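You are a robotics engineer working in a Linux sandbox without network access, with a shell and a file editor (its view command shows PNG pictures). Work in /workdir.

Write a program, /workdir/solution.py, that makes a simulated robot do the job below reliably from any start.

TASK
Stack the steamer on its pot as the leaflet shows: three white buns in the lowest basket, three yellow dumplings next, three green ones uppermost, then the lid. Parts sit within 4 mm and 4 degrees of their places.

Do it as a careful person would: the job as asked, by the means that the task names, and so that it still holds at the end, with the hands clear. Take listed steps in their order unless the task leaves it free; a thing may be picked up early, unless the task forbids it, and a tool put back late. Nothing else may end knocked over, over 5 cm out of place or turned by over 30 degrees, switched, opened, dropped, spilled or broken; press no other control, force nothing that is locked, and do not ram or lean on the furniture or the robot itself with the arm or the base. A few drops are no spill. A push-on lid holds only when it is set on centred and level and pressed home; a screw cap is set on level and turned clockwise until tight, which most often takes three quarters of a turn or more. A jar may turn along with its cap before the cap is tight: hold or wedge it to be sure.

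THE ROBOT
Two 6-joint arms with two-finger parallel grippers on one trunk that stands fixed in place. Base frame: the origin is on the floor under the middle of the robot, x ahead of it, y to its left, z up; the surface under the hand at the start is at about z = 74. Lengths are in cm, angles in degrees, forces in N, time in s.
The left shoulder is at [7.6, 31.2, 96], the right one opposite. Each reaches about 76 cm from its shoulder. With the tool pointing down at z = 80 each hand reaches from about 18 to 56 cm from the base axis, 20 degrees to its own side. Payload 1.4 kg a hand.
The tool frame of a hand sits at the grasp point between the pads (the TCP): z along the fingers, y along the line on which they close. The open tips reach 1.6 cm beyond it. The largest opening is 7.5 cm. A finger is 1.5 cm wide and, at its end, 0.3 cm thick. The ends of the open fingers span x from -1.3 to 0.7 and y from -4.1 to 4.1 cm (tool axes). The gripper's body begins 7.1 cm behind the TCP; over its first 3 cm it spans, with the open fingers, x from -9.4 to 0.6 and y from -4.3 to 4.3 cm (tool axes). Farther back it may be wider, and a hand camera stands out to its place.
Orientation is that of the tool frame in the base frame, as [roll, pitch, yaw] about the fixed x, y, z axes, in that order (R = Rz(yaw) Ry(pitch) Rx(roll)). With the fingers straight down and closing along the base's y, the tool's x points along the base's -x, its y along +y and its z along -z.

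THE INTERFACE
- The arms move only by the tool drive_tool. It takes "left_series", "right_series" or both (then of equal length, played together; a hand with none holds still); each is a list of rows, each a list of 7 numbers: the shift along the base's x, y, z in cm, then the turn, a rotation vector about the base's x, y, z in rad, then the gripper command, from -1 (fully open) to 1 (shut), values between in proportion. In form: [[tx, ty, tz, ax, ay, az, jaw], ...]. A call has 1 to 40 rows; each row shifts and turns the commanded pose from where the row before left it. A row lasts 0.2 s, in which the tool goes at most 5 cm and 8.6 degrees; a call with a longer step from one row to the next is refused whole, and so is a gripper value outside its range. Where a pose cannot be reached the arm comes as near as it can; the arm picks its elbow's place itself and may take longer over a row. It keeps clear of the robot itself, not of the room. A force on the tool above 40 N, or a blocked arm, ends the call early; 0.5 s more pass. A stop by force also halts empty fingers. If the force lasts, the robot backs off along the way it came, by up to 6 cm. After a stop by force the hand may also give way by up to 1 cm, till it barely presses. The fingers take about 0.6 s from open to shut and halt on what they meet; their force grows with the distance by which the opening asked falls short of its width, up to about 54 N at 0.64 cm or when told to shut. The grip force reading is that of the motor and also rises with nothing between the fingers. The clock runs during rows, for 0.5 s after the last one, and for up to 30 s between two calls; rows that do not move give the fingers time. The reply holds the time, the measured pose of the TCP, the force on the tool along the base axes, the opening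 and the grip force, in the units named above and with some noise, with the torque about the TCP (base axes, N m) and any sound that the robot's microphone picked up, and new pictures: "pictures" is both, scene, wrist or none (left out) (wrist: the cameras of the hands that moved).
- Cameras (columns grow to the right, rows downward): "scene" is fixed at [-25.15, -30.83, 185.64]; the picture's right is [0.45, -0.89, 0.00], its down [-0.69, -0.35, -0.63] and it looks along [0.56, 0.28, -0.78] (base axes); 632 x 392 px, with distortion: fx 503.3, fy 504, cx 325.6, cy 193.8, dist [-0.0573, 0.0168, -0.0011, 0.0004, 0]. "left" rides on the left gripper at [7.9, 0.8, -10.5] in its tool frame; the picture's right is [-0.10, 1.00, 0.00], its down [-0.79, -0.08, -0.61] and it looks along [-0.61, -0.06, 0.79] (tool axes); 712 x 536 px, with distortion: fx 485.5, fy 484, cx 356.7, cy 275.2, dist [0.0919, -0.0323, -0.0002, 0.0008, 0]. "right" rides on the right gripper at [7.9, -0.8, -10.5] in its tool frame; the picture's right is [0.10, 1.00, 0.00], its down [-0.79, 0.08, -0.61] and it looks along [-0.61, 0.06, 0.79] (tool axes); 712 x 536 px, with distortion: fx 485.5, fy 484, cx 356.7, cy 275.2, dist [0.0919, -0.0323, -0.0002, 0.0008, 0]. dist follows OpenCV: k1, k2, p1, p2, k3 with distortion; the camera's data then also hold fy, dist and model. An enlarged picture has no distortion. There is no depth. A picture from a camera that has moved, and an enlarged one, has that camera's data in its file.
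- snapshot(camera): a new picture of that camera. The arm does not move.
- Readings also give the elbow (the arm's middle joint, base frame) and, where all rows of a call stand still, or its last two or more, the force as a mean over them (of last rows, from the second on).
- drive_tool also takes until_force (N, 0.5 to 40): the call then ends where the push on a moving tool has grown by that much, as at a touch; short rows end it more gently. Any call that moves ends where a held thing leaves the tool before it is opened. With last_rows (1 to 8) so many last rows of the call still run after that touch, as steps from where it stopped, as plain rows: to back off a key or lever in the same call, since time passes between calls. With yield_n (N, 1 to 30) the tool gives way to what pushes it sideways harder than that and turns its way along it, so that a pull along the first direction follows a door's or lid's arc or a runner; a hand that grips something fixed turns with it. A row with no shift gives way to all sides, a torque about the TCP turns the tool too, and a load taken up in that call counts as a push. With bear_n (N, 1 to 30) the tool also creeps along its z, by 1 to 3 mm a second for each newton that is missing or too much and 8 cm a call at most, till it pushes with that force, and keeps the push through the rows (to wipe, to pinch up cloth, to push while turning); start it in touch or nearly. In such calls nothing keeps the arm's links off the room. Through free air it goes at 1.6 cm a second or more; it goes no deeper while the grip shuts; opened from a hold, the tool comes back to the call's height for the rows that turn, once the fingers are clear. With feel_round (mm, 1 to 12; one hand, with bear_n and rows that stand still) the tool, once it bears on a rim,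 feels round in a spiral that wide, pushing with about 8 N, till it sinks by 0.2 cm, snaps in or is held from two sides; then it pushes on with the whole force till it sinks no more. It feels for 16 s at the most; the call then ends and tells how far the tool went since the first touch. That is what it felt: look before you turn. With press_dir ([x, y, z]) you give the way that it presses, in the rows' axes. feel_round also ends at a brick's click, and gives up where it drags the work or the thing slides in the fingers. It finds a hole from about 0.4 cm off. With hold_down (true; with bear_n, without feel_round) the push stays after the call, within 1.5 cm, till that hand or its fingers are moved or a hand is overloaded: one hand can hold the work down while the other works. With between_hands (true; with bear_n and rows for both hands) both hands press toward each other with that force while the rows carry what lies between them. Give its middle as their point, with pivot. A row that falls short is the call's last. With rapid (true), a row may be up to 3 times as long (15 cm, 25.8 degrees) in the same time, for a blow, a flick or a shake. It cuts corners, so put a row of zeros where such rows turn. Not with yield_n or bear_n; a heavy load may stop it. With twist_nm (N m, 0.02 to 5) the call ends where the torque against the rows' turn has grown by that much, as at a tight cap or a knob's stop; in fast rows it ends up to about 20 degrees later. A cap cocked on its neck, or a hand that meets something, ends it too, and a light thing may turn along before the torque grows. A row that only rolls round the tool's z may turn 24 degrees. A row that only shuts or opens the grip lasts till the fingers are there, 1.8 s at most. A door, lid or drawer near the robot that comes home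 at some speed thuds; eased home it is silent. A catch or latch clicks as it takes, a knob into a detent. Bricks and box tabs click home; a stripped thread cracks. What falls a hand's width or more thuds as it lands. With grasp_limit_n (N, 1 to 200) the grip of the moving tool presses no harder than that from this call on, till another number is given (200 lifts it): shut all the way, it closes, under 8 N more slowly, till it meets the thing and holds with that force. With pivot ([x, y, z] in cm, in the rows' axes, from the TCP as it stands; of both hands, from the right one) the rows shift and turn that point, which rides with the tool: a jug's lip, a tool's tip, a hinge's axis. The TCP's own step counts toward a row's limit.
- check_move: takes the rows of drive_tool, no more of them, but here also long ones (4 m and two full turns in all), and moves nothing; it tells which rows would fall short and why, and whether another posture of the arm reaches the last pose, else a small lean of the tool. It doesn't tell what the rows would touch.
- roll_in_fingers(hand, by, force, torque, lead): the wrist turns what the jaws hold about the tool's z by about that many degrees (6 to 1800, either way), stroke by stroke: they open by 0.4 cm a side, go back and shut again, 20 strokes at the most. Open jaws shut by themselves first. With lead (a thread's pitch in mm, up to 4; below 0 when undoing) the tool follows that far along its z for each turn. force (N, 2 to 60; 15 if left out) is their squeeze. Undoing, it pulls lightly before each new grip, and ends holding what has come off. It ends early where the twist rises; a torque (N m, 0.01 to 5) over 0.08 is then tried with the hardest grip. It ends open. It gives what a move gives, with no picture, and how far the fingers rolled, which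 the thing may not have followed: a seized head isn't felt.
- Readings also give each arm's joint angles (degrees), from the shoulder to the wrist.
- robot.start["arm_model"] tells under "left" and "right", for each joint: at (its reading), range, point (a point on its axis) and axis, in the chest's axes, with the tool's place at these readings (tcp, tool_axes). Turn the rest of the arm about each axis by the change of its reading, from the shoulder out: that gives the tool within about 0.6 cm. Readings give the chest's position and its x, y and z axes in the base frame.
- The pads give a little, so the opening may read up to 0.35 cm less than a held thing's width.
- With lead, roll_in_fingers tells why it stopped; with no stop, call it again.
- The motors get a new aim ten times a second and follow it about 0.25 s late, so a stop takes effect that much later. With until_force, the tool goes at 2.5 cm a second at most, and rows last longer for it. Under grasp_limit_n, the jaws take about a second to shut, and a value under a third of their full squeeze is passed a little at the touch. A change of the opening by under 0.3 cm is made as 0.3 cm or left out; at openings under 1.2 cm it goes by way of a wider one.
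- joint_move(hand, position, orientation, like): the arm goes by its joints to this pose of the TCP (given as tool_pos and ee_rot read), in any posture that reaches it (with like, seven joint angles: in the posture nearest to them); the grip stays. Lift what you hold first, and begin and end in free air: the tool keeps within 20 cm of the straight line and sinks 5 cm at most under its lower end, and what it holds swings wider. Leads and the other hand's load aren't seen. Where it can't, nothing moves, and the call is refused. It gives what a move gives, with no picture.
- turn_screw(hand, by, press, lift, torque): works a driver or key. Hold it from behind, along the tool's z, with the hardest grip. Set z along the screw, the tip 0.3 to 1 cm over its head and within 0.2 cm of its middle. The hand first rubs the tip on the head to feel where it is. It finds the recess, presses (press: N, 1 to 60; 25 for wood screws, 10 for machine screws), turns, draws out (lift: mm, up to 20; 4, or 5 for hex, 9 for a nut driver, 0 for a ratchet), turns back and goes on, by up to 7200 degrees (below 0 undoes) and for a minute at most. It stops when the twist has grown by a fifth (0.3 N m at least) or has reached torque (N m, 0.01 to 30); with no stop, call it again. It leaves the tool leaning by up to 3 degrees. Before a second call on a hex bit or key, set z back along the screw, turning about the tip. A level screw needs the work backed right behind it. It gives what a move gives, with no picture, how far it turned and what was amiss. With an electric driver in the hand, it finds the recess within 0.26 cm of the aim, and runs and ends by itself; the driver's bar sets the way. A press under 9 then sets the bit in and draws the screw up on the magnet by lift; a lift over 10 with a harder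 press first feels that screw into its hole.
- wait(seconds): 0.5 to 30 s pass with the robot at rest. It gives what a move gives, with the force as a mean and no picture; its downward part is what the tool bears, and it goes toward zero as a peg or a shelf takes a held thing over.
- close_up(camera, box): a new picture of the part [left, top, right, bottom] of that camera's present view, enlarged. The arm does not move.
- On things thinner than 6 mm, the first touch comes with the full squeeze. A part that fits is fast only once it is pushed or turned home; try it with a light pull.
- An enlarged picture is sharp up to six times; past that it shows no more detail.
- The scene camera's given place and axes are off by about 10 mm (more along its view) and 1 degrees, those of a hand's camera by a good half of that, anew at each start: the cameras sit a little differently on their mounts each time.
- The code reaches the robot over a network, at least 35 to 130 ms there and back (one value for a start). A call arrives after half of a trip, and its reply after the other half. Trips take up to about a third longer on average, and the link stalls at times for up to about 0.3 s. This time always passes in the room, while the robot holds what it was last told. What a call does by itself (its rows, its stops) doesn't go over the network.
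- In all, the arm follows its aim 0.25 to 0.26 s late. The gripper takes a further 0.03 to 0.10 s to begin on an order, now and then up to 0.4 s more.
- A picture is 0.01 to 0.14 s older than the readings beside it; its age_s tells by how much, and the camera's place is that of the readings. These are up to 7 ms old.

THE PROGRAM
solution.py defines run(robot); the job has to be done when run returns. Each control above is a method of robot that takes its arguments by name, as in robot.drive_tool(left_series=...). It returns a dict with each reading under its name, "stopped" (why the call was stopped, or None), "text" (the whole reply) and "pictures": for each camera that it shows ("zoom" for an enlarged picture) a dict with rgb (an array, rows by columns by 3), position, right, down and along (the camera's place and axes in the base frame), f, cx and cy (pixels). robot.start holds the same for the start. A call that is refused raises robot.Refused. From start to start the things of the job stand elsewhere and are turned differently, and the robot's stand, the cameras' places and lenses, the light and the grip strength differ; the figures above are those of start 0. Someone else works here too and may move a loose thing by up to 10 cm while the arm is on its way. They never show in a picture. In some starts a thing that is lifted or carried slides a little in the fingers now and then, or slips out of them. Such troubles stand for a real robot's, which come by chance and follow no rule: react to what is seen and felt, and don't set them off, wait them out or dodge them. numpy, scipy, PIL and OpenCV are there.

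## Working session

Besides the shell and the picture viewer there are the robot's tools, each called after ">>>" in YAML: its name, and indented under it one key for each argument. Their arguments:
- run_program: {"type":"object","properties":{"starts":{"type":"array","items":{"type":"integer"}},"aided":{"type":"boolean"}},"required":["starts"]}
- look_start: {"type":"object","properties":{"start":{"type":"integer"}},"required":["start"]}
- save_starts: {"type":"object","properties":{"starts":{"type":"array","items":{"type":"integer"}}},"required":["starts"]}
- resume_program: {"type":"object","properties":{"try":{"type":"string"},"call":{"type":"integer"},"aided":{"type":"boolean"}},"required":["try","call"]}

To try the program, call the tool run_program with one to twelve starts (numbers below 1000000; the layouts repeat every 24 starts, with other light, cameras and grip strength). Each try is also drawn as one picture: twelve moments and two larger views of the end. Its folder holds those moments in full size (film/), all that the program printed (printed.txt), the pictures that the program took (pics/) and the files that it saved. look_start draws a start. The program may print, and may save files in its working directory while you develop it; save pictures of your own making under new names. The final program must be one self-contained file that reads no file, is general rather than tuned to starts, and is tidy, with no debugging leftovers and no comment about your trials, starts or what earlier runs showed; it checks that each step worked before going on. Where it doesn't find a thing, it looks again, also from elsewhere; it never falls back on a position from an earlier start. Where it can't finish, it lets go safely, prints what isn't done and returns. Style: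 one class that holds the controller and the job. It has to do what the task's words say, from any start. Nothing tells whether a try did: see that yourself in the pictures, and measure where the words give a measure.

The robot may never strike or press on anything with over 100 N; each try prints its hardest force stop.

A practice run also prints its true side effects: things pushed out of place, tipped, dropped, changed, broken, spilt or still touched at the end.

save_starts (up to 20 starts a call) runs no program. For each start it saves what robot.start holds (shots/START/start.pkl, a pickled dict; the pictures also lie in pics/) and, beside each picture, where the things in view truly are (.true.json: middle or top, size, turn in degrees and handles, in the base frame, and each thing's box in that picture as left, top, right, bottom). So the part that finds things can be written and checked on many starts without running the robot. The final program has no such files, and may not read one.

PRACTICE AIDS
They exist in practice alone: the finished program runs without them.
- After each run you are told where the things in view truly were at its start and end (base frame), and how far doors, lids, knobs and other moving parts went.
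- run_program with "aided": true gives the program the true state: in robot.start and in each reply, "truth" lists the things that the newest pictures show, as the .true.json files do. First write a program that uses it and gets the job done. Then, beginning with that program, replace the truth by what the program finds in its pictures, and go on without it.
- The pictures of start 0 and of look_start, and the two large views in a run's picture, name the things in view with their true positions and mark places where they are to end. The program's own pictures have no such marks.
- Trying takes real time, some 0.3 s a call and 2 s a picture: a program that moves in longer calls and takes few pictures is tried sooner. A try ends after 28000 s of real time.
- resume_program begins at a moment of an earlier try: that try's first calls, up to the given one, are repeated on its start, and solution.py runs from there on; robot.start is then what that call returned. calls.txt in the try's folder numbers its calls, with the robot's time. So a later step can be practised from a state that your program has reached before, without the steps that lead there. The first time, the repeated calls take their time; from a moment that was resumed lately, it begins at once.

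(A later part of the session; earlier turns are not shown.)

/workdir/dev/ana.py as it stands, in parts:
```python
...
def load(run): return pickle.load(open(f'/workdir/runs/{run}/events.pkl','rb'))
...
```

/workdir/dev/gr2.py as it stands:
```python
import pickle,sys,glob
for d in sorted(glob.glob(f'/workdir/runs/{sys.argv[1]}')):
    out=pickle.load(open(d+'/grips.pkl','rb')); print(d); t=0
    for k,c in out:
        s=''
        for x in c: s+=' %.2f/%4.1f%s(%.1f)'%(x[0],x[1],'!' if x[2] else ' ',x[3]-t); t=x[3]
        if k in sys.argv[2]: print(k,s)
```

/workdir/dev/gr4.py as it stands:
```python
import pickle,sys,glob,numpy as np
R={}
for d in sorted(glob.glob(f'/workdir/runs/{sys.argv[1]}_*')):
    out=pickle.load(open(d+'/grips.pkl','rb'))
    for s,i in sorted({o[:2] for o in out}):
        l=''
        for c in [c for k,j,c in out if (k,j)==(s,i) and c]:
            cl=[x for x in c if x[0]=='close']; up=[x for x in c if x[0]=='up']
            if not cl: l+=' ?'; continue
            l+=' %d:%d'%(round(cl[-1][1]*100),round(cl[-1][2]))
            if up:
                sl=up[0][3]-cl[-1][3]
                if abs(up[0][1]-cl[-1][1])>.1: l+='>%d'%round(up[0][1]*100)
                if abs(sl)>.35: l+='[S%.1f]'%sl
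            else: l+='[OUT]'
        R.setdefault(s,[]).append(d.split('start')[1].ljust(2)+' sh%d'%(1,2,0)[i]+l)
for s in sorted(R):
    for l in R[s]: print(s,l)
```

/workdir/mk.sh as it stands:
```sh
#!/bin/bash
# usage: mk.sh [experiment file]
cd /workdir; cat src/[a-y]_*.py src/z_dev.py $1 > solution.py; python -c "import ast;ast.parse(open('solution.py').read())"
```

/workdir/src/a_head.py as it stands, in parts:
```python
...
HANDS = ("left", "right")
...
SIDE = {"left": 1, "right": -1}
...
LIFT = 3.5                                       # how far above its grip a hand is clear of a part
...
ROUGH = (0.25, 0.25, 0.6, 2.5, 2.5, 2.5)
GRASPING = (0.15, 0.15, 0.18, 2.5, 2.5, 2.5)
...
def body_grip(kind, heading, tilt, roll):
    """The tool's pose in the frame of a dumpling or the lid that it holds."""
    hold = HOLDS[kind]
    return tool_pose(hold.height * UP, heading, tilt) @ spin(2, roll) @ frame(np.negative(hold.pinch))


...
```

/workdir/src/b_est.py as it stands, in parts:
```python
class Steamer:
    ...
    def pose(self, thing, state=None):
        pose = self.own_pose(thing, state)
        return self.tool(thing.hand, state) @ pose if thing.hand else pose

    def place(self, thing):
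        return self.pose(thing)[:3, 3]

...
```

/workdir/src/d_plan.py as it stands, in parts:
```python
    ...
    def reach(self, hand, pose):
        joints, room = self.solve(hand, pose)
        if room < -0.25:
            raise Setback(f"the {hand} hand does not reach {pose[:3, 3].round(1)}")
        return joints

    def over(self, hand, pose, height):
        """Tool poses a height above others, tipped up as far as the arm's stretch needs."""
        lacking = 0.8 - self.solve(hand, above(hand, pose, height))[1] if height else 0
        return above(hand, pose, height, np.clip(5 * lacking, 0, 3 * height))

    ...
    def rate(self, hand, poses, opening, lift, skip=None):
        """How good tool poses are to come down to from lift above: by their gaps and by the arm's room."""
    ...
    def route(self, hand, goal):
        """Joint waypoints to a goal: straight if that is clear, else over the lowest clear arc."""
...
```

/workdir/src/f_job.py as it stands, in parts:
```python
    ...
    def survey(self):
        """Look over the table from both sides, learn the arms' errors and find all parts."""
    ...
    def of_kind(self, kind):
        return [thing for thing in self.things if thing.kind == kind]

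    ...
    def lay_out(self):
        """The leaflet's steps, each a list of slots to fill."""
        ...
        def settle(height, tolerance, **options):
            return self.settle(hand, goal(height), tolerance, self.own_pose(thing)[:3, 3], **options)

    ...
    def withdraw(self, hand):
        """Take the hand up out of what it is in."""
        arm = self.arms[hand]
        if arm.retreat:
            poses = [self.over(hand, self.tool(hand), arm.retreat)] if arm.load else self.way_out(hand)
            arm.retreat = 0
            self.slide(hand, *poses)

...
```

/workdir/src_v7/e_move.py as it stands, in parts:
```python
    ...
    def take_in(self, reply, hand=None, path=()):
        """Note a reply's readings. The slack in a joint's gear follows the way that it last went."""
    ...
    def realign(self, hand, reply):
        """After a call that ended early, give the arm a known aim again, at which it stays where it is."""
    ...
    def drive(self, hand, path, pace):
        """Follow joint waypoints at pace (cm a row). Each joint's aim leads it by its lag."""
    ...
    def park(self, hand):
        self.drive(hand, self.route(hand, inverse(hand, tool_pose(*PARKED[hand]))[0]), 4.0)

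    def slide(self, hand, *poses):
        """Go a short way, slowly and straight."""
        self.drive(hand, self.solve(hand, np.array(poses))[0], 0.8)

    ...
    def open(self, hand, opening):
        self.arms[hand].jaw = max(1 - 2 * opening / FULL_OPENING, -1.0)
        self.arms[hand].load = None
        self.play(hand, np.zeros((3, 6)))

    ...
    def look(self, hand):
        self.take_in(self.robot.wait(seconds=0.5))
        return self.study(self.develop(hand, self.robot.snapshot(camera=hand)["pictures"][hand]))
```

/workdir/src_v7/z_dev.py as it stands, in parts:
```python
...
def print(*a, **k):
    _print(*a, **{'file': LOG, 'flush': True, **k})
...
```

```bash
cd /workdir/dev; python gr4.py 028 | cut -c1-220 | head -40; python gr2.py '024_start*' A | head -30 | cut -c1-100; tail -n +22 g3.py | cut -c1-220
```

```text
a 0  sh1 319:4 319:4 319:4 306:5 304:5
a 15 sh1 319:2>286[S0.4] 294:6 322:3[OUT] 300:5 300:6 319:4 316:3 314:4 314:4 302:6 302:5 308:5 316:4 314:3
a 16 sh1 317:3 317:4 315:4 315:4 323:3 300:5 315:3 302:5 305:4 315:3 315:4 300:5
a 19 sh2 322:3 322:3 318:4 318:4 317:3 317:4 317:3 315:4 307:4 317:3 317:4 315:4 315:4 315:4
a 2  sh2 298:4 316:4>304 301:5 298:6 294:5 308:4 295:5 302:4 300:5 298:5 297:6 314:3 300:5 298:5
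a 3  sh1 0:7[S3.4]
a 6  sh0 330:3 320:4 320:4 317:4 317:4 315:3 315:4 322:3 320:4 317:3 317:3 317:4
a 7  sh2 323:3 317:3>248[S0.9] 267:4
a 8  sh1 319:4 304:5 322:3 320:3 319:3 320:4 320:4 319:4 320:4 320:4 319:4 319:3 319:4 322:4
b 0  sh2 354:1>319 341:1>326[S0.8] 330:2>295[S1.2] 310:1 312:2[OUT] 284:3 315:1[OUT] 308:1 308:1 310:1>275[S1.4] 308:2>273[S0.7] 315:1>277[S1.3] 310:1>277
b 1  sh1 334:2[OUT] 348:1[OUT] 339:1 341:1 343:1 345:1 345:1 348:1[OUT] 315:3 319:3 341:1>299 304:4 345:1[OUT] 348:0[OUT]
b 10 sh1 337:2 340:2 351:2 337:2 322:3 337:2>263[S1.2] 266:1
b 15 sh2 356:1>322 353:1[OUT] 347:1 333:2 339:2 333:2 336:2 333:2 336:2 347:1 322:4>288[S0.8]
b 16 sh2 345:1[OUT] 340:1[OUT] 338:1[OUT] 342:1[OUT] 342:1[OUT] 310:4 340:1[OUT] 315:2 338:1 340:1 342:1 288:18 305:3 302:3
b 19 sh0 347:1 350:1[OUT] 347:2 370:0>331 344:2 346:1 331:2 344:2 347:1 333:2 354:1 346:2 330:2 342:2
b 2  sh0 286:5 337:1>300[S1.4] 342:1[OUT] 337:1>270[S1.6] 342:1>294[S1.4]
b 3  sh2 356:1[OUT] 344:1 347:1>310 344:2[OUT] 344:1[OUT] 322:2 316:3 338:1 341:1 344:1 319:3 341:1>307[S1.5] 341:1>264[S1.1] 298:1
b 5  sh1 333:2 317:3 330:2 343:1>307 340:1>290[S0.6] 340:1[OUT] 337:1[OUT] 340:2>271[S1.5] 320:2>267[S0.7] 277:1 277:1>254[S1.1] 277:1 244:5
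b 7  sh0 330:1 333:2 346:1>300[S1.5] 304:2 300:4 340:1[OUT] 271:3
b 8  sh2 337:2[OUT] 346:1[S0.5] 340:1>295 338:2>263[S0.6] 310:1[OUT] 290:2 311:1 317:1[OUT] 315:1>299 311:2 283:3 277:4 310:2 313:2>272
c 0  sh0 308:5 308:5 317:4 326:3 317:4 317:4 326:3 323:3 321:3 328:3>312[S0.4] 321:4 319:4 319:3 319:3
c 1  sh2 326:3 317:4 321:3 319:4 317:4 317:4 315:4 321:3 319:3 317:3 315:3 321:3 319:4 317:4
c 10 sh2 318:4 326:3 318:4 315:4 315:4 315:4 322:3 318:3 318:3 315:4 322:2 318:3 318:4
c 15 sh0 314:3 322:3>258[S0.7] 294:3>280 291:3 291:5 286:5 272:6
c 16 sh0 320:3 325:2>285 240:16
c 3  sh0 316:3>254 285:3>257 282:2 288:3>264 288:3>229[S0.7] 242:5
c 5  sh2 304:4 314:3 320:3>277[S1.6] 290:5 294:5 297:5 294:6 297:5 290:7 314:3 297:5 290:7 290:6 294:5
c 6  sh1 330:3 328:4 309:6 320:4 320:4 328:3 320:4 317:4 317:3 317:4 325:3 322:3 322:4 330:3
c 8  sh0 322:4 319:4 313:5 331:3 317:5 331:3>292[S1.0] 320:4[OUT] 313:3>230[S0.4] 257:4
d 1  sh0 348:1 332:2 310:5 328:2 332:3 345:1[OUT] 312:4 321:3 319:4 341:2[OUT] 339:2>299[S1.4]
d 10 sh0 303:5 348:1>315 329:2 340:1 303:6 326:3 333:2 329:2 344:1 303:5 296:1 315:3 318:2 300:5
d 19 sh1 312:5 314:5 314:5 312:4 346:1 293:10 304:3 290:5 306:3 320:2
d 2  sh1 335:2[OUT] 344:1[OUT] 333:2[OUT]
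d 5  sh0 337:2 350:1[OUT] 323:4 356:2[OUT] 337:2>320 343:2[OUT]
d 6  sh2 312:5 346:1 333:2 346:1 330:2 343:2 320:3
d 7  sh1 337:2>320 337:2>300[S0.4] 346:1[OUT] 333:2>294[S0.9]
/workdir/runs/024_start0
A  4.09/ 0.1 (105.8) 3.45/11.8 (1.2) 3.17/ 3.2!(1.1)
A  4.18/ 0.1 (1.1) 3.23/ 7.7 (1.2) 3.15/ 2.9!(0.5)
A  4.14/ 0.0 (1.0) 3.39/ 2.0 (1.8) 3.30/ 1.6 (1.7)
A  4.11/ 0.0 (0.8) 3.28/ 2.4!(1.8) 3.17/ 0.7 (1.4)
A  4.18/ 0.1 (1.0) 3.19/ 1.2 (1.3) 3.17/ 0.5 (1.4)
A  4.18/ 0.0 (1.0) 3.19/ 0.5 (1.2) 3.19/ 0.4 (1.4)
A  4.18/ 0.0 (1.1) 3.19/ 0.6 (1.2) 3.19/ 0.2 (1.4)
A  4.18/ 0.0 (1.0) 3.19/ 0.6 (1.2) 3.19/ 0.2 (1.5)
A  4.20/ 0.0 (1.0) 3.21/ 0.7 (1.2) 3.21/ 0.1!(0.6)
A  4.11/ 0.1 (1.0) 3.21/ 0.5 (1.3) 3.21/ 1.4 (1.4)
A  4.11/ 0.0 (1.1) 3.23/ 0.7 (1.2) 3.23/ 0.5 (1.4)
A  4.14/ 0.1 (1.0) 3.15/ 0.6 (1.3) 3.15/ 0.7 (1.4)
A  4.14/ 0.0 (0.8) 3.17/ 0.7 (1.2) 3.17/ 0.3 (1.5)
A  4.16/ 0.1 (1.0) 3.17/ 0.6 (1.2) 3.17/ 0.2 (1.5)
A  4.18/ 0.1 (1.1) 3.28/ 0.0 (1.2) 3.28/ 0.0 (1.5)
A  4.18/ 0.0 (1.0) 3.28/ 0.1 (1.0) 3.28/ 0.1 (1.4)
A  4.18/ 0.0 (1.1) 3.19/ 1.0 (1.6) 3.19/ 0.6 (1.4)
A  4.18/ 0.0 (1.0) 3.19/ 0.4!(1.5) 3.19/ 1.1 (1.5)
A  4.20/ 0.1 (1.0) 3.21/ 0.8!(1.4) 3.21/ 1.1 (1.4)
A  4.11/ 0.0 (1.1) 3.12/ 0.8 (1.2) 3.12/ 0.9 (1.4)
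A  4.11/ 0.1 (1.1) 3.15/ 0.3 (1.2) 3.12/ 0.2 (1.4)
A  4.14/ 0.0 (1.0) 3.23/ 0.3 (1.1) 3.26/ 0.7 (1.4)
A  4.14/ 0.1 (1.0) 3.17/ 0.8 (1.2) 3.17/ 0.5 (1.4)
A  4.16/ 0.1 (0.9) 3.17/ 1.0 (1.2) 3.17/ 0.7 (1.4)
/workdir/runs/024_start11
A  4.09/ 0.1 (101.1) 3.29/ 8.3 (1.2) 3.15/ 2.0!(0.5)
A  4.17/ 0.1 (1.0) 3.22/ 6.2 (1.2) 3.15/ 3.1!(0.5)
A  4.13/ 0.1 (1.0) 3.25/ 9.3 (1.2) 3.11/ 3.1!(0.4)
A  4.13/ 0.0 (0.8) 3.15/ 6.1 (1.8) 3.08/ 3.0!(0.3)
            t = true(); r = R.last
            c.append((tag, r[hand + '_gripper_width'], r[hand + '_grip_force'], S.tool(hand)[2, 3] - t['centre'][2], t['tilt'], r['clock'], R.n))
        S.open(hand, 6); S.travel(hand, S.reach(hand, goal(LIFT))); S.look(hand); S.settle(hand, goal(LIFT), ROUGH, tries=3)
        S.slide(hand, goal(0.9)); S.look(hand); first = np.array(true()['centre'])
        for k in range(14):
            c = []; out.append((strategy, i, c))
            try:
                shift = (np.array(true()['centre']) - first) * (1, 1, 0)
                if norm(shift) > 1.5 or true()['tilt'] > 20: break
                S.settle(hand, goal(0), (0.25, 0.25, 0.25, 4, 4, 4), tries=3)
                if opening < 6: S.open(hand, opening)
                S.arms[hand].jaw = 1.0
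                S.play(hand, np.zeros((1, 6)), grasp_limit_n=limit); note('close')
                S.play(hand, np.zeros((1, 6))); note('close')
                down = S.posture[hand].joints
                S.slide(hand, S.over(hand, S.tool(hand), LIFT)); note('up')
                S.drive(hand, [down], 0.8); note('down')
                S.open(hand, 6)
            except Setback as s:
                note('setback'); S.open(hand, 6)
            if min(x[1] for x in c if x[0] == 'close') < 2.75: break
        S.open(hand, 6); S.arms[hand].retreat = LIFT; S.withdraw(hand)
        pickle.dump(out, open('grips.pkl', 'wb'))
```

```bash
cd /workdir; cat > dev/g8.py <<'EOF'

def EXPERIMENT(S):
    R = S.robot; out = []
    S.lay_out(); S.survey()
    C = dict(green=3.85, bun=4.45); BACK = dict(green=.62, bun=.7)
    for kind in C:
        order = sorted(S.of_kind(kind), key=lambda t: -S.place(t)[1]); c0 = C[kind]; hands = []
        for hand, thing in (('left', order[0]), ('right', order[2])):
            try:
                grips = body_grip(kind, -SIDE[hand] * np.arange(-12, 80, 6.0), np.array([51, 45, 39, 30])[:, None], 0).reshape(-1, 4, 4)
                m = S.rate(hand, S.pose(thing) @ grips, 6.3, LIFT, thing); grip = grips[m.argmax()]
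                goal = lambda h: S.over(hand, S.pose(thing) @ grip, h)
                S.open(hand, 6.3); S.drive(hand, S.route(hand, S.reach(hand, goal(LIFT))), 4.0); S.look(hand)
                if thing.misses: continue
                S.settle(hand, goal(LIFT), ROUGH, tries=3); S.arms[hand].retreat = LIFT
                S.slide(hand, goal(0.9)); S.look(hand); S.settle(hand, goal(0), GRASPING, hovering=True); S.settle(hand, goal(0), GRASPING)
                hands.append(hand)
            except Setback as s: print(s)
        def go(ws, n, move=0, **k):
            r = R.drive_tool(**{h + '_series': [[0, 0, move * (-1) ** j, 0, 0, 0, max(1 - 2 * ws[h] / 7.5, -1)] for j in range(n)] for h in ws}, **k)
            go.r = r
            return {h: (r[h + '_gripper_width'], r[h + '_grip_force'], bool(r['stopped']), r['clock'], ws[h]) for h in ws}
        live = list(hands)
        for k in range(85):
            if not live: break
            c = [go({h: c0 + S.random.uniform(.55, .9) for h in live}, 1, grasp_limit_n=200)]
            c += [go({h: c0 - BACK[kind] for h in live}, 6, grasp_limit_n=1)]
            if k % 2: c += [go({h: 0 if c[1][h][0] > c0 - BACK[kind] + .15 else c[1][h][0] - .04 for h in live}, 6, .005)]
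            for h in list(live):
                out.append((kind, h, [x[h] for x in c]))
                if min(x[h][0] for x in c) < c0 - 1.0: live.remove(h); go({h: 6.3}, 1)
        go({h: 6.3 for h in hands}, 3, grasp_limit_n=200); S.take_in(go.r)
        pickle.dump(out, open('grips.pkl', 'wb'))
        if kind == 'green':
            for hand in hands:
                S.realign(hand, go.r); S.arms[hand].jaw = 1 - 2 * 6.3 / 7.5; S.withdraw(hand)
            for hand in HANDS: S.park(hand)
EOF
cat > dev/gr11.py <<'EOF'
import pickle,sys,glob,numpy as np
for d in sorted(glob.glob(f'/workdir/runs/{sys.argv[1]}_*')):
    out=pickle.load(open(d+'/grips.pkl','rb'))
    for key in sorted({o[:2] for o in out}):
        O=[o[2] for o in out if o[:2]==key]
        print(d[-2:],*key,len(O),' '.join('%d%s%s'%(round(c[1][0]*100)%100+100*(c[1][0]>4),'!'*c[1][2],'>%d%s'%(c[2][0]*100,'!'*c[2][2]) if len(c)>2 and(abs(c[2][0]-c[1][0])>.04 or c[2][2]) else '') for c in O))
EOF
./mk.sh dev/g8.py
```

```text
(no output)
```

>>> run_program:
  starts: [1,2,4,7]
  aided: true

```text
start 1: the program ran to its end; ended at 913 s after 518 calls; force stops 0; side effects: none; picture: runs/039_start1/film.png
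truly, at the start (base frame, cm): steamer pot middle [63.3, 3.9, 77.0], turned -135.0 degrees; steamer basket middle [73.8, 38.1, 76.9], turned -141.0 degrees; pork bun middle [61.4, 23.5, 76.9], turned -98.0 degrees; pork bun middle [42.0, 14.3, 76.9], turned 102.0 degrees; pork bun middle [55.3, 18.0, 76.9], turned -18.0 degrees; steamer basket middle [80.6, 16.4, 76.9], turned -136.0 degrees; shumai dumpling middle [36.0, 8.7, 76.8], turned -178.0 degrees; shumai dumpling middle [60.2, 30.9, 76.8], turned -138.0 degrees; shumai dumpling middle [49.3, 12.5, 76.8], turned 62.0 degrees; steamer basket middle [49.0, -12.2, 76.9], turned -95.0 degrees; cabbage dumpling middle [54.2, 25.3, 76.8], turned -58.0 degrees; cabbage dumpling middle [43.2, 6.9, 76.8], turned 142.0 degrees; cabbage dumpling middle [48.1, 19.8, 76.8], turned 22.0 degrees; steamer lid middle [30.2, -7.6, 76.9], turned -135.0 degrees; dumpling board middle [50.2, 17.5, 74.6], turned -138.0 degrees; knurled nut middle [15.7, -44.0, 74.7], turned -135.0 degrees
truly, at the end (base frame, cm): steamer pot middle [63.3, 3.9, 77.0], turned -135.0 degrees; steamer basket middle [73.8, 38.1, 76.9], turned -141.0 degrees; pork bun middle [60.5, 23.6, 76.9], turned -88.0 degrees; pork bun middle [42.4, 14.0, 76.9], turned 103.0 degrees; pork bun middle [55.4, 18.1, 76.9], turned -18.0 degrees; steamer basket middle [80.6, 16.4, 76.9], turned -136.0 degrees; shumai dumpling middle [36.1, 8.8, 76.8], turned -178.0 degrees; shumai dumpling middle [60.3, 30.9, 76.8], turned -138.0 degrees; shumai dumpling middle [49.4, 12.5, 76.8], turned 62.0 degrees; steamer basket middle [49.0, -12.2, 76.9], turned -95.0 degrees; cabbage dumpling middle [54.5, 25.5, 76.8], turned -57.0 degrees; cabbage dumpling middle [43.5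, 6.6, 76.8], turned 144.0 degrees; cabbage dumpling middle [48.2, 19.9, 76.8], turned 22.0 degrees; steamer lid middle [30.2, -7.6, 76.9], turned -135.0 degrees; dumpling board middle [50.3, 17.6, 74.6], turned -138.0 degrees
calls 518 clock 912.8 cpu 24

start 2: the program ran to its end; ended at 920 s after 520 calls; force stops 0; side effects: st jade0 broken; st jade1 broken; picture: runs/039_start2/film.png
truly, at the start (base frame, cm): steamer pot middle [63.3, 3.9, 77.0], turned -135.0 degrees; steamer basket middle [74.3, 38.6, 76.9], turned -136.0 degrees; pork bun middle [61.6, 23.4, 76.9], turned -96.0 degrees; pork bun middle [42.5, 13.8, 76.9], turned 104.0 degrees; pork bun middle [55.7, 17.8, 76.9], turned -16.0 degrees; steamer basket middle [80.1, 15.5, 76.9], turned -135.0 degrees; shumai dumpling middle [36.6, 8.2, 76.8], turned -176.0 degrees; shumai dumpling middle [60.3, 30.8, 76.8], turned -136.0 degrees; shumai dumpling middle [49.8, 12.1, 76.8], turned 64.0 degrees; steamer basket middle [47.8, -14.8, 76.9], turned -96.0 degrees; cabbage dumpling middle [54.4, 25.1, 76.8], turned -56.0 degrees; cabbage dumpling middle [43.8, 6.5, 76.8], turned 144.0 degrees; cabbage dumpling middle [48.5, 19.5, 76.8], turned 24.0 degrees; steamer lid middle [29.3, -7.3, 76.9], turned -129.0 degrees; dumpling board middle [50.6, 17.2, 74.6], turned -136.0 degrees
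truly, at the end (base frame, cm): steamer pot middle [63.3, 3.9, 77.0], turned -135.0 degrees; steamer basket middle [74.3, 38.6, 76.9], turned -136.0 degrees; pork bun middle [61.6, 23.1, 76.9], turned -96.0 degrees; pork bun middle [42.8, 13.2, 76.9], turned 107.0 degrees; pork bun middle [55.7, 17.8, 76.9], turned -16.0 degrees; steamer basket middle [80.1, 15.5, 76.9], turned -135.0 degrees; shumai dumpling middle [36.6, 8.2, 76.8], turned -176.0 degrees; shumai dumpling middle [60.3, 30.8, 76.8], turned -136.0 degrees; shumai dumpling middle [49.8, 12.1, 76.8], turned 64.0 degrees; steamer basket middle [47.8, -14.8, 76.9], turned -96.0 degrees; cabbage dumpling middle [54.6, 25.2, 76.8], turned -63.0 degrees; cabbage dumpling middle [43.9, 6.2, 76.8], turned 140.0 degrees; cabbage dumpling middle [48.5, 19.5, 76.8], turned 24.0 degrees; steamer lid middle [29.3, -7.3, 76.9], turned -129.0 degrees; dumpling board middle [50.6, 17.2, 74.6], turned -136.0 degrees
calls 520 clock 920.4 cpu 25

start 4: the program ran to its end; ended at 766 s after 455 calls; force stops 0; side effects: st bun1 broken; picture: runs/039_start4/film.png
truly, at the start (base frame, cm): steamer pot middle [63.3, 3.9, 77.0], turned -135.0 degrees; steamer basket middle [74.6, 38.5, 76.9], turned -140.0 degrees; pork bun middle [59.3, 22.8, 76.9], turned -94.0 degrees; pork bun middle [40.6, 12.2, 76.9], turned 106.0 degrees; pork bun middle [53.6, 16.8, 76.9], turned -14.0 degrees; steamer basket middle [80.6, 17.4, 76.9], turned -122.0 degrees; shumai dumpling middle [35.0, 6.3, 76.8], turned -174.0 degrees; shumai dumpling middle [57.6, 30.0, 76.8], turned -134.0 degrees; shumai dumpling middle [48.0, 10.9, 76.8], turned 66.0 degrees; steamer basket middle [49.0, -12.2, 76.9],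 turned -95.0 degrees; cabbage dumpling middle [52.0, 24.1, 76.8], turned -54.0 degrees; cabbage dumpling middle [42.3, 4.9, 76.8], turned 146.0 degrees; cabbage dumpling middle [46.3, 18.1, 76.8], turned 26.0 degrees; steamer lid middle [30.2, -7.6, 76.9], turned -135.0 degrees; dumpling board middle [48.5, 16.0, 74.6], turned -134.0 degrees
truly, at the end (base frame, cm): steamer pot middle [63.3, 3.9, 77.0], turned -135.0 degrees; steamer basket middle [74.6, 38.5, 76.9], turned -140.0 degrees; pork bun middle [57.4, 25.2, 76.9], turned -94.0 degrees; pork bun middle [41.1, 11.7, 76.9], turned 108.0 degrees; pork bun middle [53.7, 16.9, 76.9], turned -14.0 degrees; steamer basket middle [80.6, 17.4, 76.9], turned -122.0 degrees; shumai dumpling middle [35.0, 6.3, 76.8], turned -174.0 degrees; shumai dumpling middle [57.7, 30.1, 76.8], turned -134.0 degrees; shumai dumpling middle [48.0, 11.0, 76.8], turned 66.0 degrees; steamer basket middle [49.0, -12.2, 76.9], turned -95.0 degrees; cabbage dumpling middle [52.1, 24.2, 76.8], turned -63.0 degrees; cabbage dumpling middle [42.4, 4.4, 76.8], turned 147.0 degrees; cabbage dumpling middle [46.4, 18.2, 76.8], turned 26.0 degrees; steamer lid middle [30.2, -7.6, 76.9], turned -135.0 degrees; dumpling board middle [48.6, 16.1, 74.6], turned -134.0 degrees; steamer leaflet middle [81.9, -11.9, 87.3], turned -136.0 degrees
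calls 455 clock 766.3 cpu 24

start 7: the program ran to its end; ended at 847 s after 494 calls; force stops 0; side effects: st bun1 broken; st jade0 broken; st jade1 broken; picture: runs/039_start7/film.png
truly, at the start (base frame, cm): steamer pot middle [63.3, 3.9, 77.0], turned -135.0 degrees; steamer basket middle [74.2, 38.3, 76.9], turned -129.0 degrees; pork bun middle [61.9, 22.7, 76.9], turned -95.0 degrees; pork bun middle [43.0, 12.6, 76.9], turned 105.0 degrees; pork bun middle [56.1, 16.9, 76.9], turned -15.0 degrees; steamer basket middle [79.4, 18.2, 76.9], turned -115.0 degrees; shumai dumpling middle [37.2, 6.8, 76.8], turned -175.0 degrees; shumai dumpling middle [60.4, 30.0, 76.8], turned -135.0 degrees; shumai dumpling middle [50.3, 11.1, 76.8], turned 65.0 degrees; steamer basket middle [48.6, -15.0, 76.9], turned -88.0 degrees; cabbage dumpling middle [54.6, 24.2, 76.8], turned -55.0 degrees; cabbage dumpling middle [44.5, 5.3, 76.8], turned 145.0 degrees; cabbage dumpling middle [48.8, 18.4, 76.8], turned 25.0 degrees; steamer lid middle [29.5, -6.3, 76.9], turned -143.0 degrees; dumpling board middle [51.0, 16.2, 74.6], turned -135.0 degrees
truly, at the end (base frame, cm): steamer pot middle [63.3, 3.9, 77.0], turned -135.0 degrees; steamer basket middle [74.2, 38.3, 76.9], turned -129.0 degrees; pork bun middle [62.0, 23.1, 76.9], turned -95.0 degrees; pork bun middle [43.2, 12.7, 76.9], turned 98.0 degrees; pork bun middle [56.1, 16.9, 76.9], turned -15.0 degrees; steamer basket middle [79.4, 18.2, 76.9], turned -115.0 degrees; shumai dumpling middle [37.2, 6.8, 76.8], turned -175.0 degrees; shumai dumpling middle [60.4, 30.0, 76.8], turned -135.0 degrees; shumai dumpling middle [50.3, 11.1, 76.8], turned 65.0 degrees; steamer basket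 middle [48.6, -15.0, 76.9], turned -88.0 degrees; cabbage dumpling middle [54.7, 24.3, 76.8], turned -63.0 degrees; cabbage dumpling middle [44.5, 5.1, 76.8], turned 145.0 degrees; cabbage dumpling middle [48.8, 18.4, 76.8], turned 25.0 degrees; steamer lid middle [29.5, -6.3, 76.9], turned -143.0 degrees; dumpling board middle [51.0, 16.2, 74.6], turned -135.0 degrees; steamer leaflet middle [88.3, -6.5, 87.3], turned -135.0 degrees
calls 494 clock 847.3 cpu 25
```

```bash
cd /workdir/dev; python gr11.py 039
```

```text
t1 bun left 85 107 129 129 131 107 109 105 129 89 111 133 136 129 111 107 81 131 107 138 96 129 129 114 136 129 111 133 107 140 111 107 96 98 94 125 109 98 92 116 116 118 92 83 133>383 87 120 98 120 120 105 118 87 140 83 116 94 92 116 76! 92 81 98 96 83 96 76 0 122 83! 116 118 118 103 89>385 76 0 114 96 92 114 116 118 118 103 96
t1 bun right 85 136 127 98 127 129 129 105 98 129 131 116 109 0 133 116 96 98 140 92 96 96 129 94 118 138 98 131 116 109 103 96 118 140 140 138 129 105 136 138 96 138 129 114 136 0 114 118 129 131 133 118 129 131 133 133 136 96 138 140! 114 94 136 136 96 98 129 92 96 140! 140 94 136 129 98 140 131 94 136 138 138 131 114 118 140 0
t1 green left 85 72 74 65 76 41 4! 56 41 63 56 67 70 43 56 59 48 61 72 37 67 41 45 41 63 63 43 45 37 41 54 59 41 39 70 61 63 56 67 59 61 56 59 61 45 76 67 41 63 76 34! 56 78 41 56 37 34! 67 37 41 41 63 65 59 70 32 56 34 39 26 26 67 61 61 45 59 41 41 63 56 30 45 67 67 61 61
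t1 green right 85 72 37 78 52 56 70! 54 74 50 81 56 39 41 54 39 70 54 59 72 54 76 41 74 56 78 78 72 34 76 76 78 72 74 74 59 78 81 72 56 78 72 72 39 78 72 56 76 78 41 83! 74 74 37 78 81 72! 74 74 50 72 74 59 41 74 74 76 76 70 81 74 56 78 81 72 74 37 78 72 54 41 72 74 74 59 52
t2 bun left 85 131 114 99 131 114 135 121 124 0 133 133 126 110 114 135 96 128 130 113 99 131 133 134 126 128 112 133 126 0 93 135 0 124 126 92 133 123 98 130 123 95 109 131 133 134 135 92 93 91 93 126 102 124 135 0 133 133 135 109 95 92 124 99 113 126 91 133 96 91 133 126 110 105 127 128 112 126 99 131 133 126 91 124 135 0
t2 bun right 85 133 134 135 98 130 114 0 133 133 135 98 128 113 117 0 133 134 135 135 98 0 133 134 135 99 113 135 128 130 133 95 0 133 134 99 105 135 98 112 134 99 131 98 102 116 137 102 133 98 131 96 130 131 106 0 98 99 131 98 130 133 133 96 138 140 131 98 130 128 140 96 138 140 93 117 138 113 107 140 0 98 140 0 133 116
t2 green left 85 35 50 36 68 70 72 56! 77 51 37 71! 21! 23! 25! 28 9 21! 21 14 14 16 16 9 21 21 14 5 16 18! 2! 23! 15 16 8 21 21 22 23! 14 16 8 9 12 7 9 4! 7 16 28 19 11 22! 7 9 21 22! 14 23!>291! 23! 14 16 16 28 9 7 16 9 21 12! 7 9 11 14 23!>318! 9 30 30 30 12 23 23! 15 16! 28 9
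t2 green right 83 35 49 61 46 60 71 28! 70 70 43 23! 58! 70! 42! 64 65 35! 42 28 26 68 40 44 58 60 42 72 64 22! 56! 68! 60 71 72 74 57 70 70! 63 25 77 70 61 42 64 51!>337 68 60 63 56 39 53!>295 37 40 42 42!>318 49 51!>351! 42! 44 36 37 40 42 35 37 49 40 2! 44 56 37 42 35!>335! 37 49 50 42 43 44 29! 37 62!
t4 bun right 61 114 137 138 138 130 132 116 137 111 114 135 98 94 135 135 110 114 118 130 130 92 134 118 138 130 114 108 130 132 114 62! 126 127 111 132 126 135 129 129 130 132 114 110 94 95 94 135 137 129 113 134 126 97 129 111 114 127 129 130 132 2!
t4 green left 85 81 33 34 76 78 70 71 33 38 79 70 33 34 74 78 68 70 54 66 50 73 66 68 70 71 65 46 50 63 65 50 63 65 66 50 63 65 66 68 30 70 44 57 23! 55 58! 70 62 63 65 57 42 55 34 57 68 60 38 70 39 62 55 39 38 70 70 36 58 60 39 33 55 58 70 62 54 58 34 36 66 38 58 70 62 65
t4 green right 85 54 49 71 54 66 50 65 74 50 46 76 68 70 71 33 65 66 70 71 65 36 33 38 70 46 49 31 46 68 70 31 71 73 47 50 73 47 42 31 71 65 39 62 46! 60 33! 63 47 60 44 66 58 62 62 46 68 30 46 28 42 46 58 62 46 41 62 38 60 44 66 36 41 63 28 70 44 65 66 42 65 57 70 34 31 71
t7 bun left 85 119 132 132 109 112! 136! 109 132 106 103!>403! 136 109 122 136 129 112 109 112 116 99>403 132 116 99 106 129 132 132 109 129 132 136 116 112 106 103 116 112 106 109 132 106 96 112 132 109 132 132 136 99 132 106 129 132 116 103 106 129 132 109 99 112 109 132 132 136 109 112 116 112 116 109 132 116 99 93 136 109 112 109 132 132 136 119 129 132
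t7 bun right 10 132 136 106 89 76! 76! 80 80 80 70!>300!
t7 green left 74 56 70 53! 73! 76! 76 70 73 17! 20>287! 10 14 14 23 14 14 27 7 27 10 33 17 27 10 30 30 10 14 37 14 14 14 17 7 20 30 20 20>320! 10 33>337 17 27 10 30 20 14 14 23!>356! 20 30 10 14 23 14 23 17 27 20 10 37 27 20 10 37 10 30 30 10 4 7 20 20 30 20>248!
t7 green right 5 73 37 17! 20! 54!
```

```bash
cd /workdir && ls && cat mk.sh && wc -l src/*.py && cp -r src src_v8 && ./mk.sh && wc -l solution.py
```

```text
dev
mk.sh
pics
runs
shots
solution.py
src
src_v1
src_v2
src_v3
src_v4
src_v5
src_v6
src_v7
start0
#!/bin/bash
# usage: mk.sh [experiment file]
cd /workdir; cat src/[a-y]_*.py src/z_dev.py $1 > solution.py; python -c "import ast;ast.parse(open('solution.py').read())"
   467 src/a_head.py
   369 src/b_est.py
   165 src/c_find.py
   310 src/d_plan.py
   164 src/e_move.py
   459 src/f_job.py
   114 src/z_dev.py
  2048 total
2048 solution.py
```

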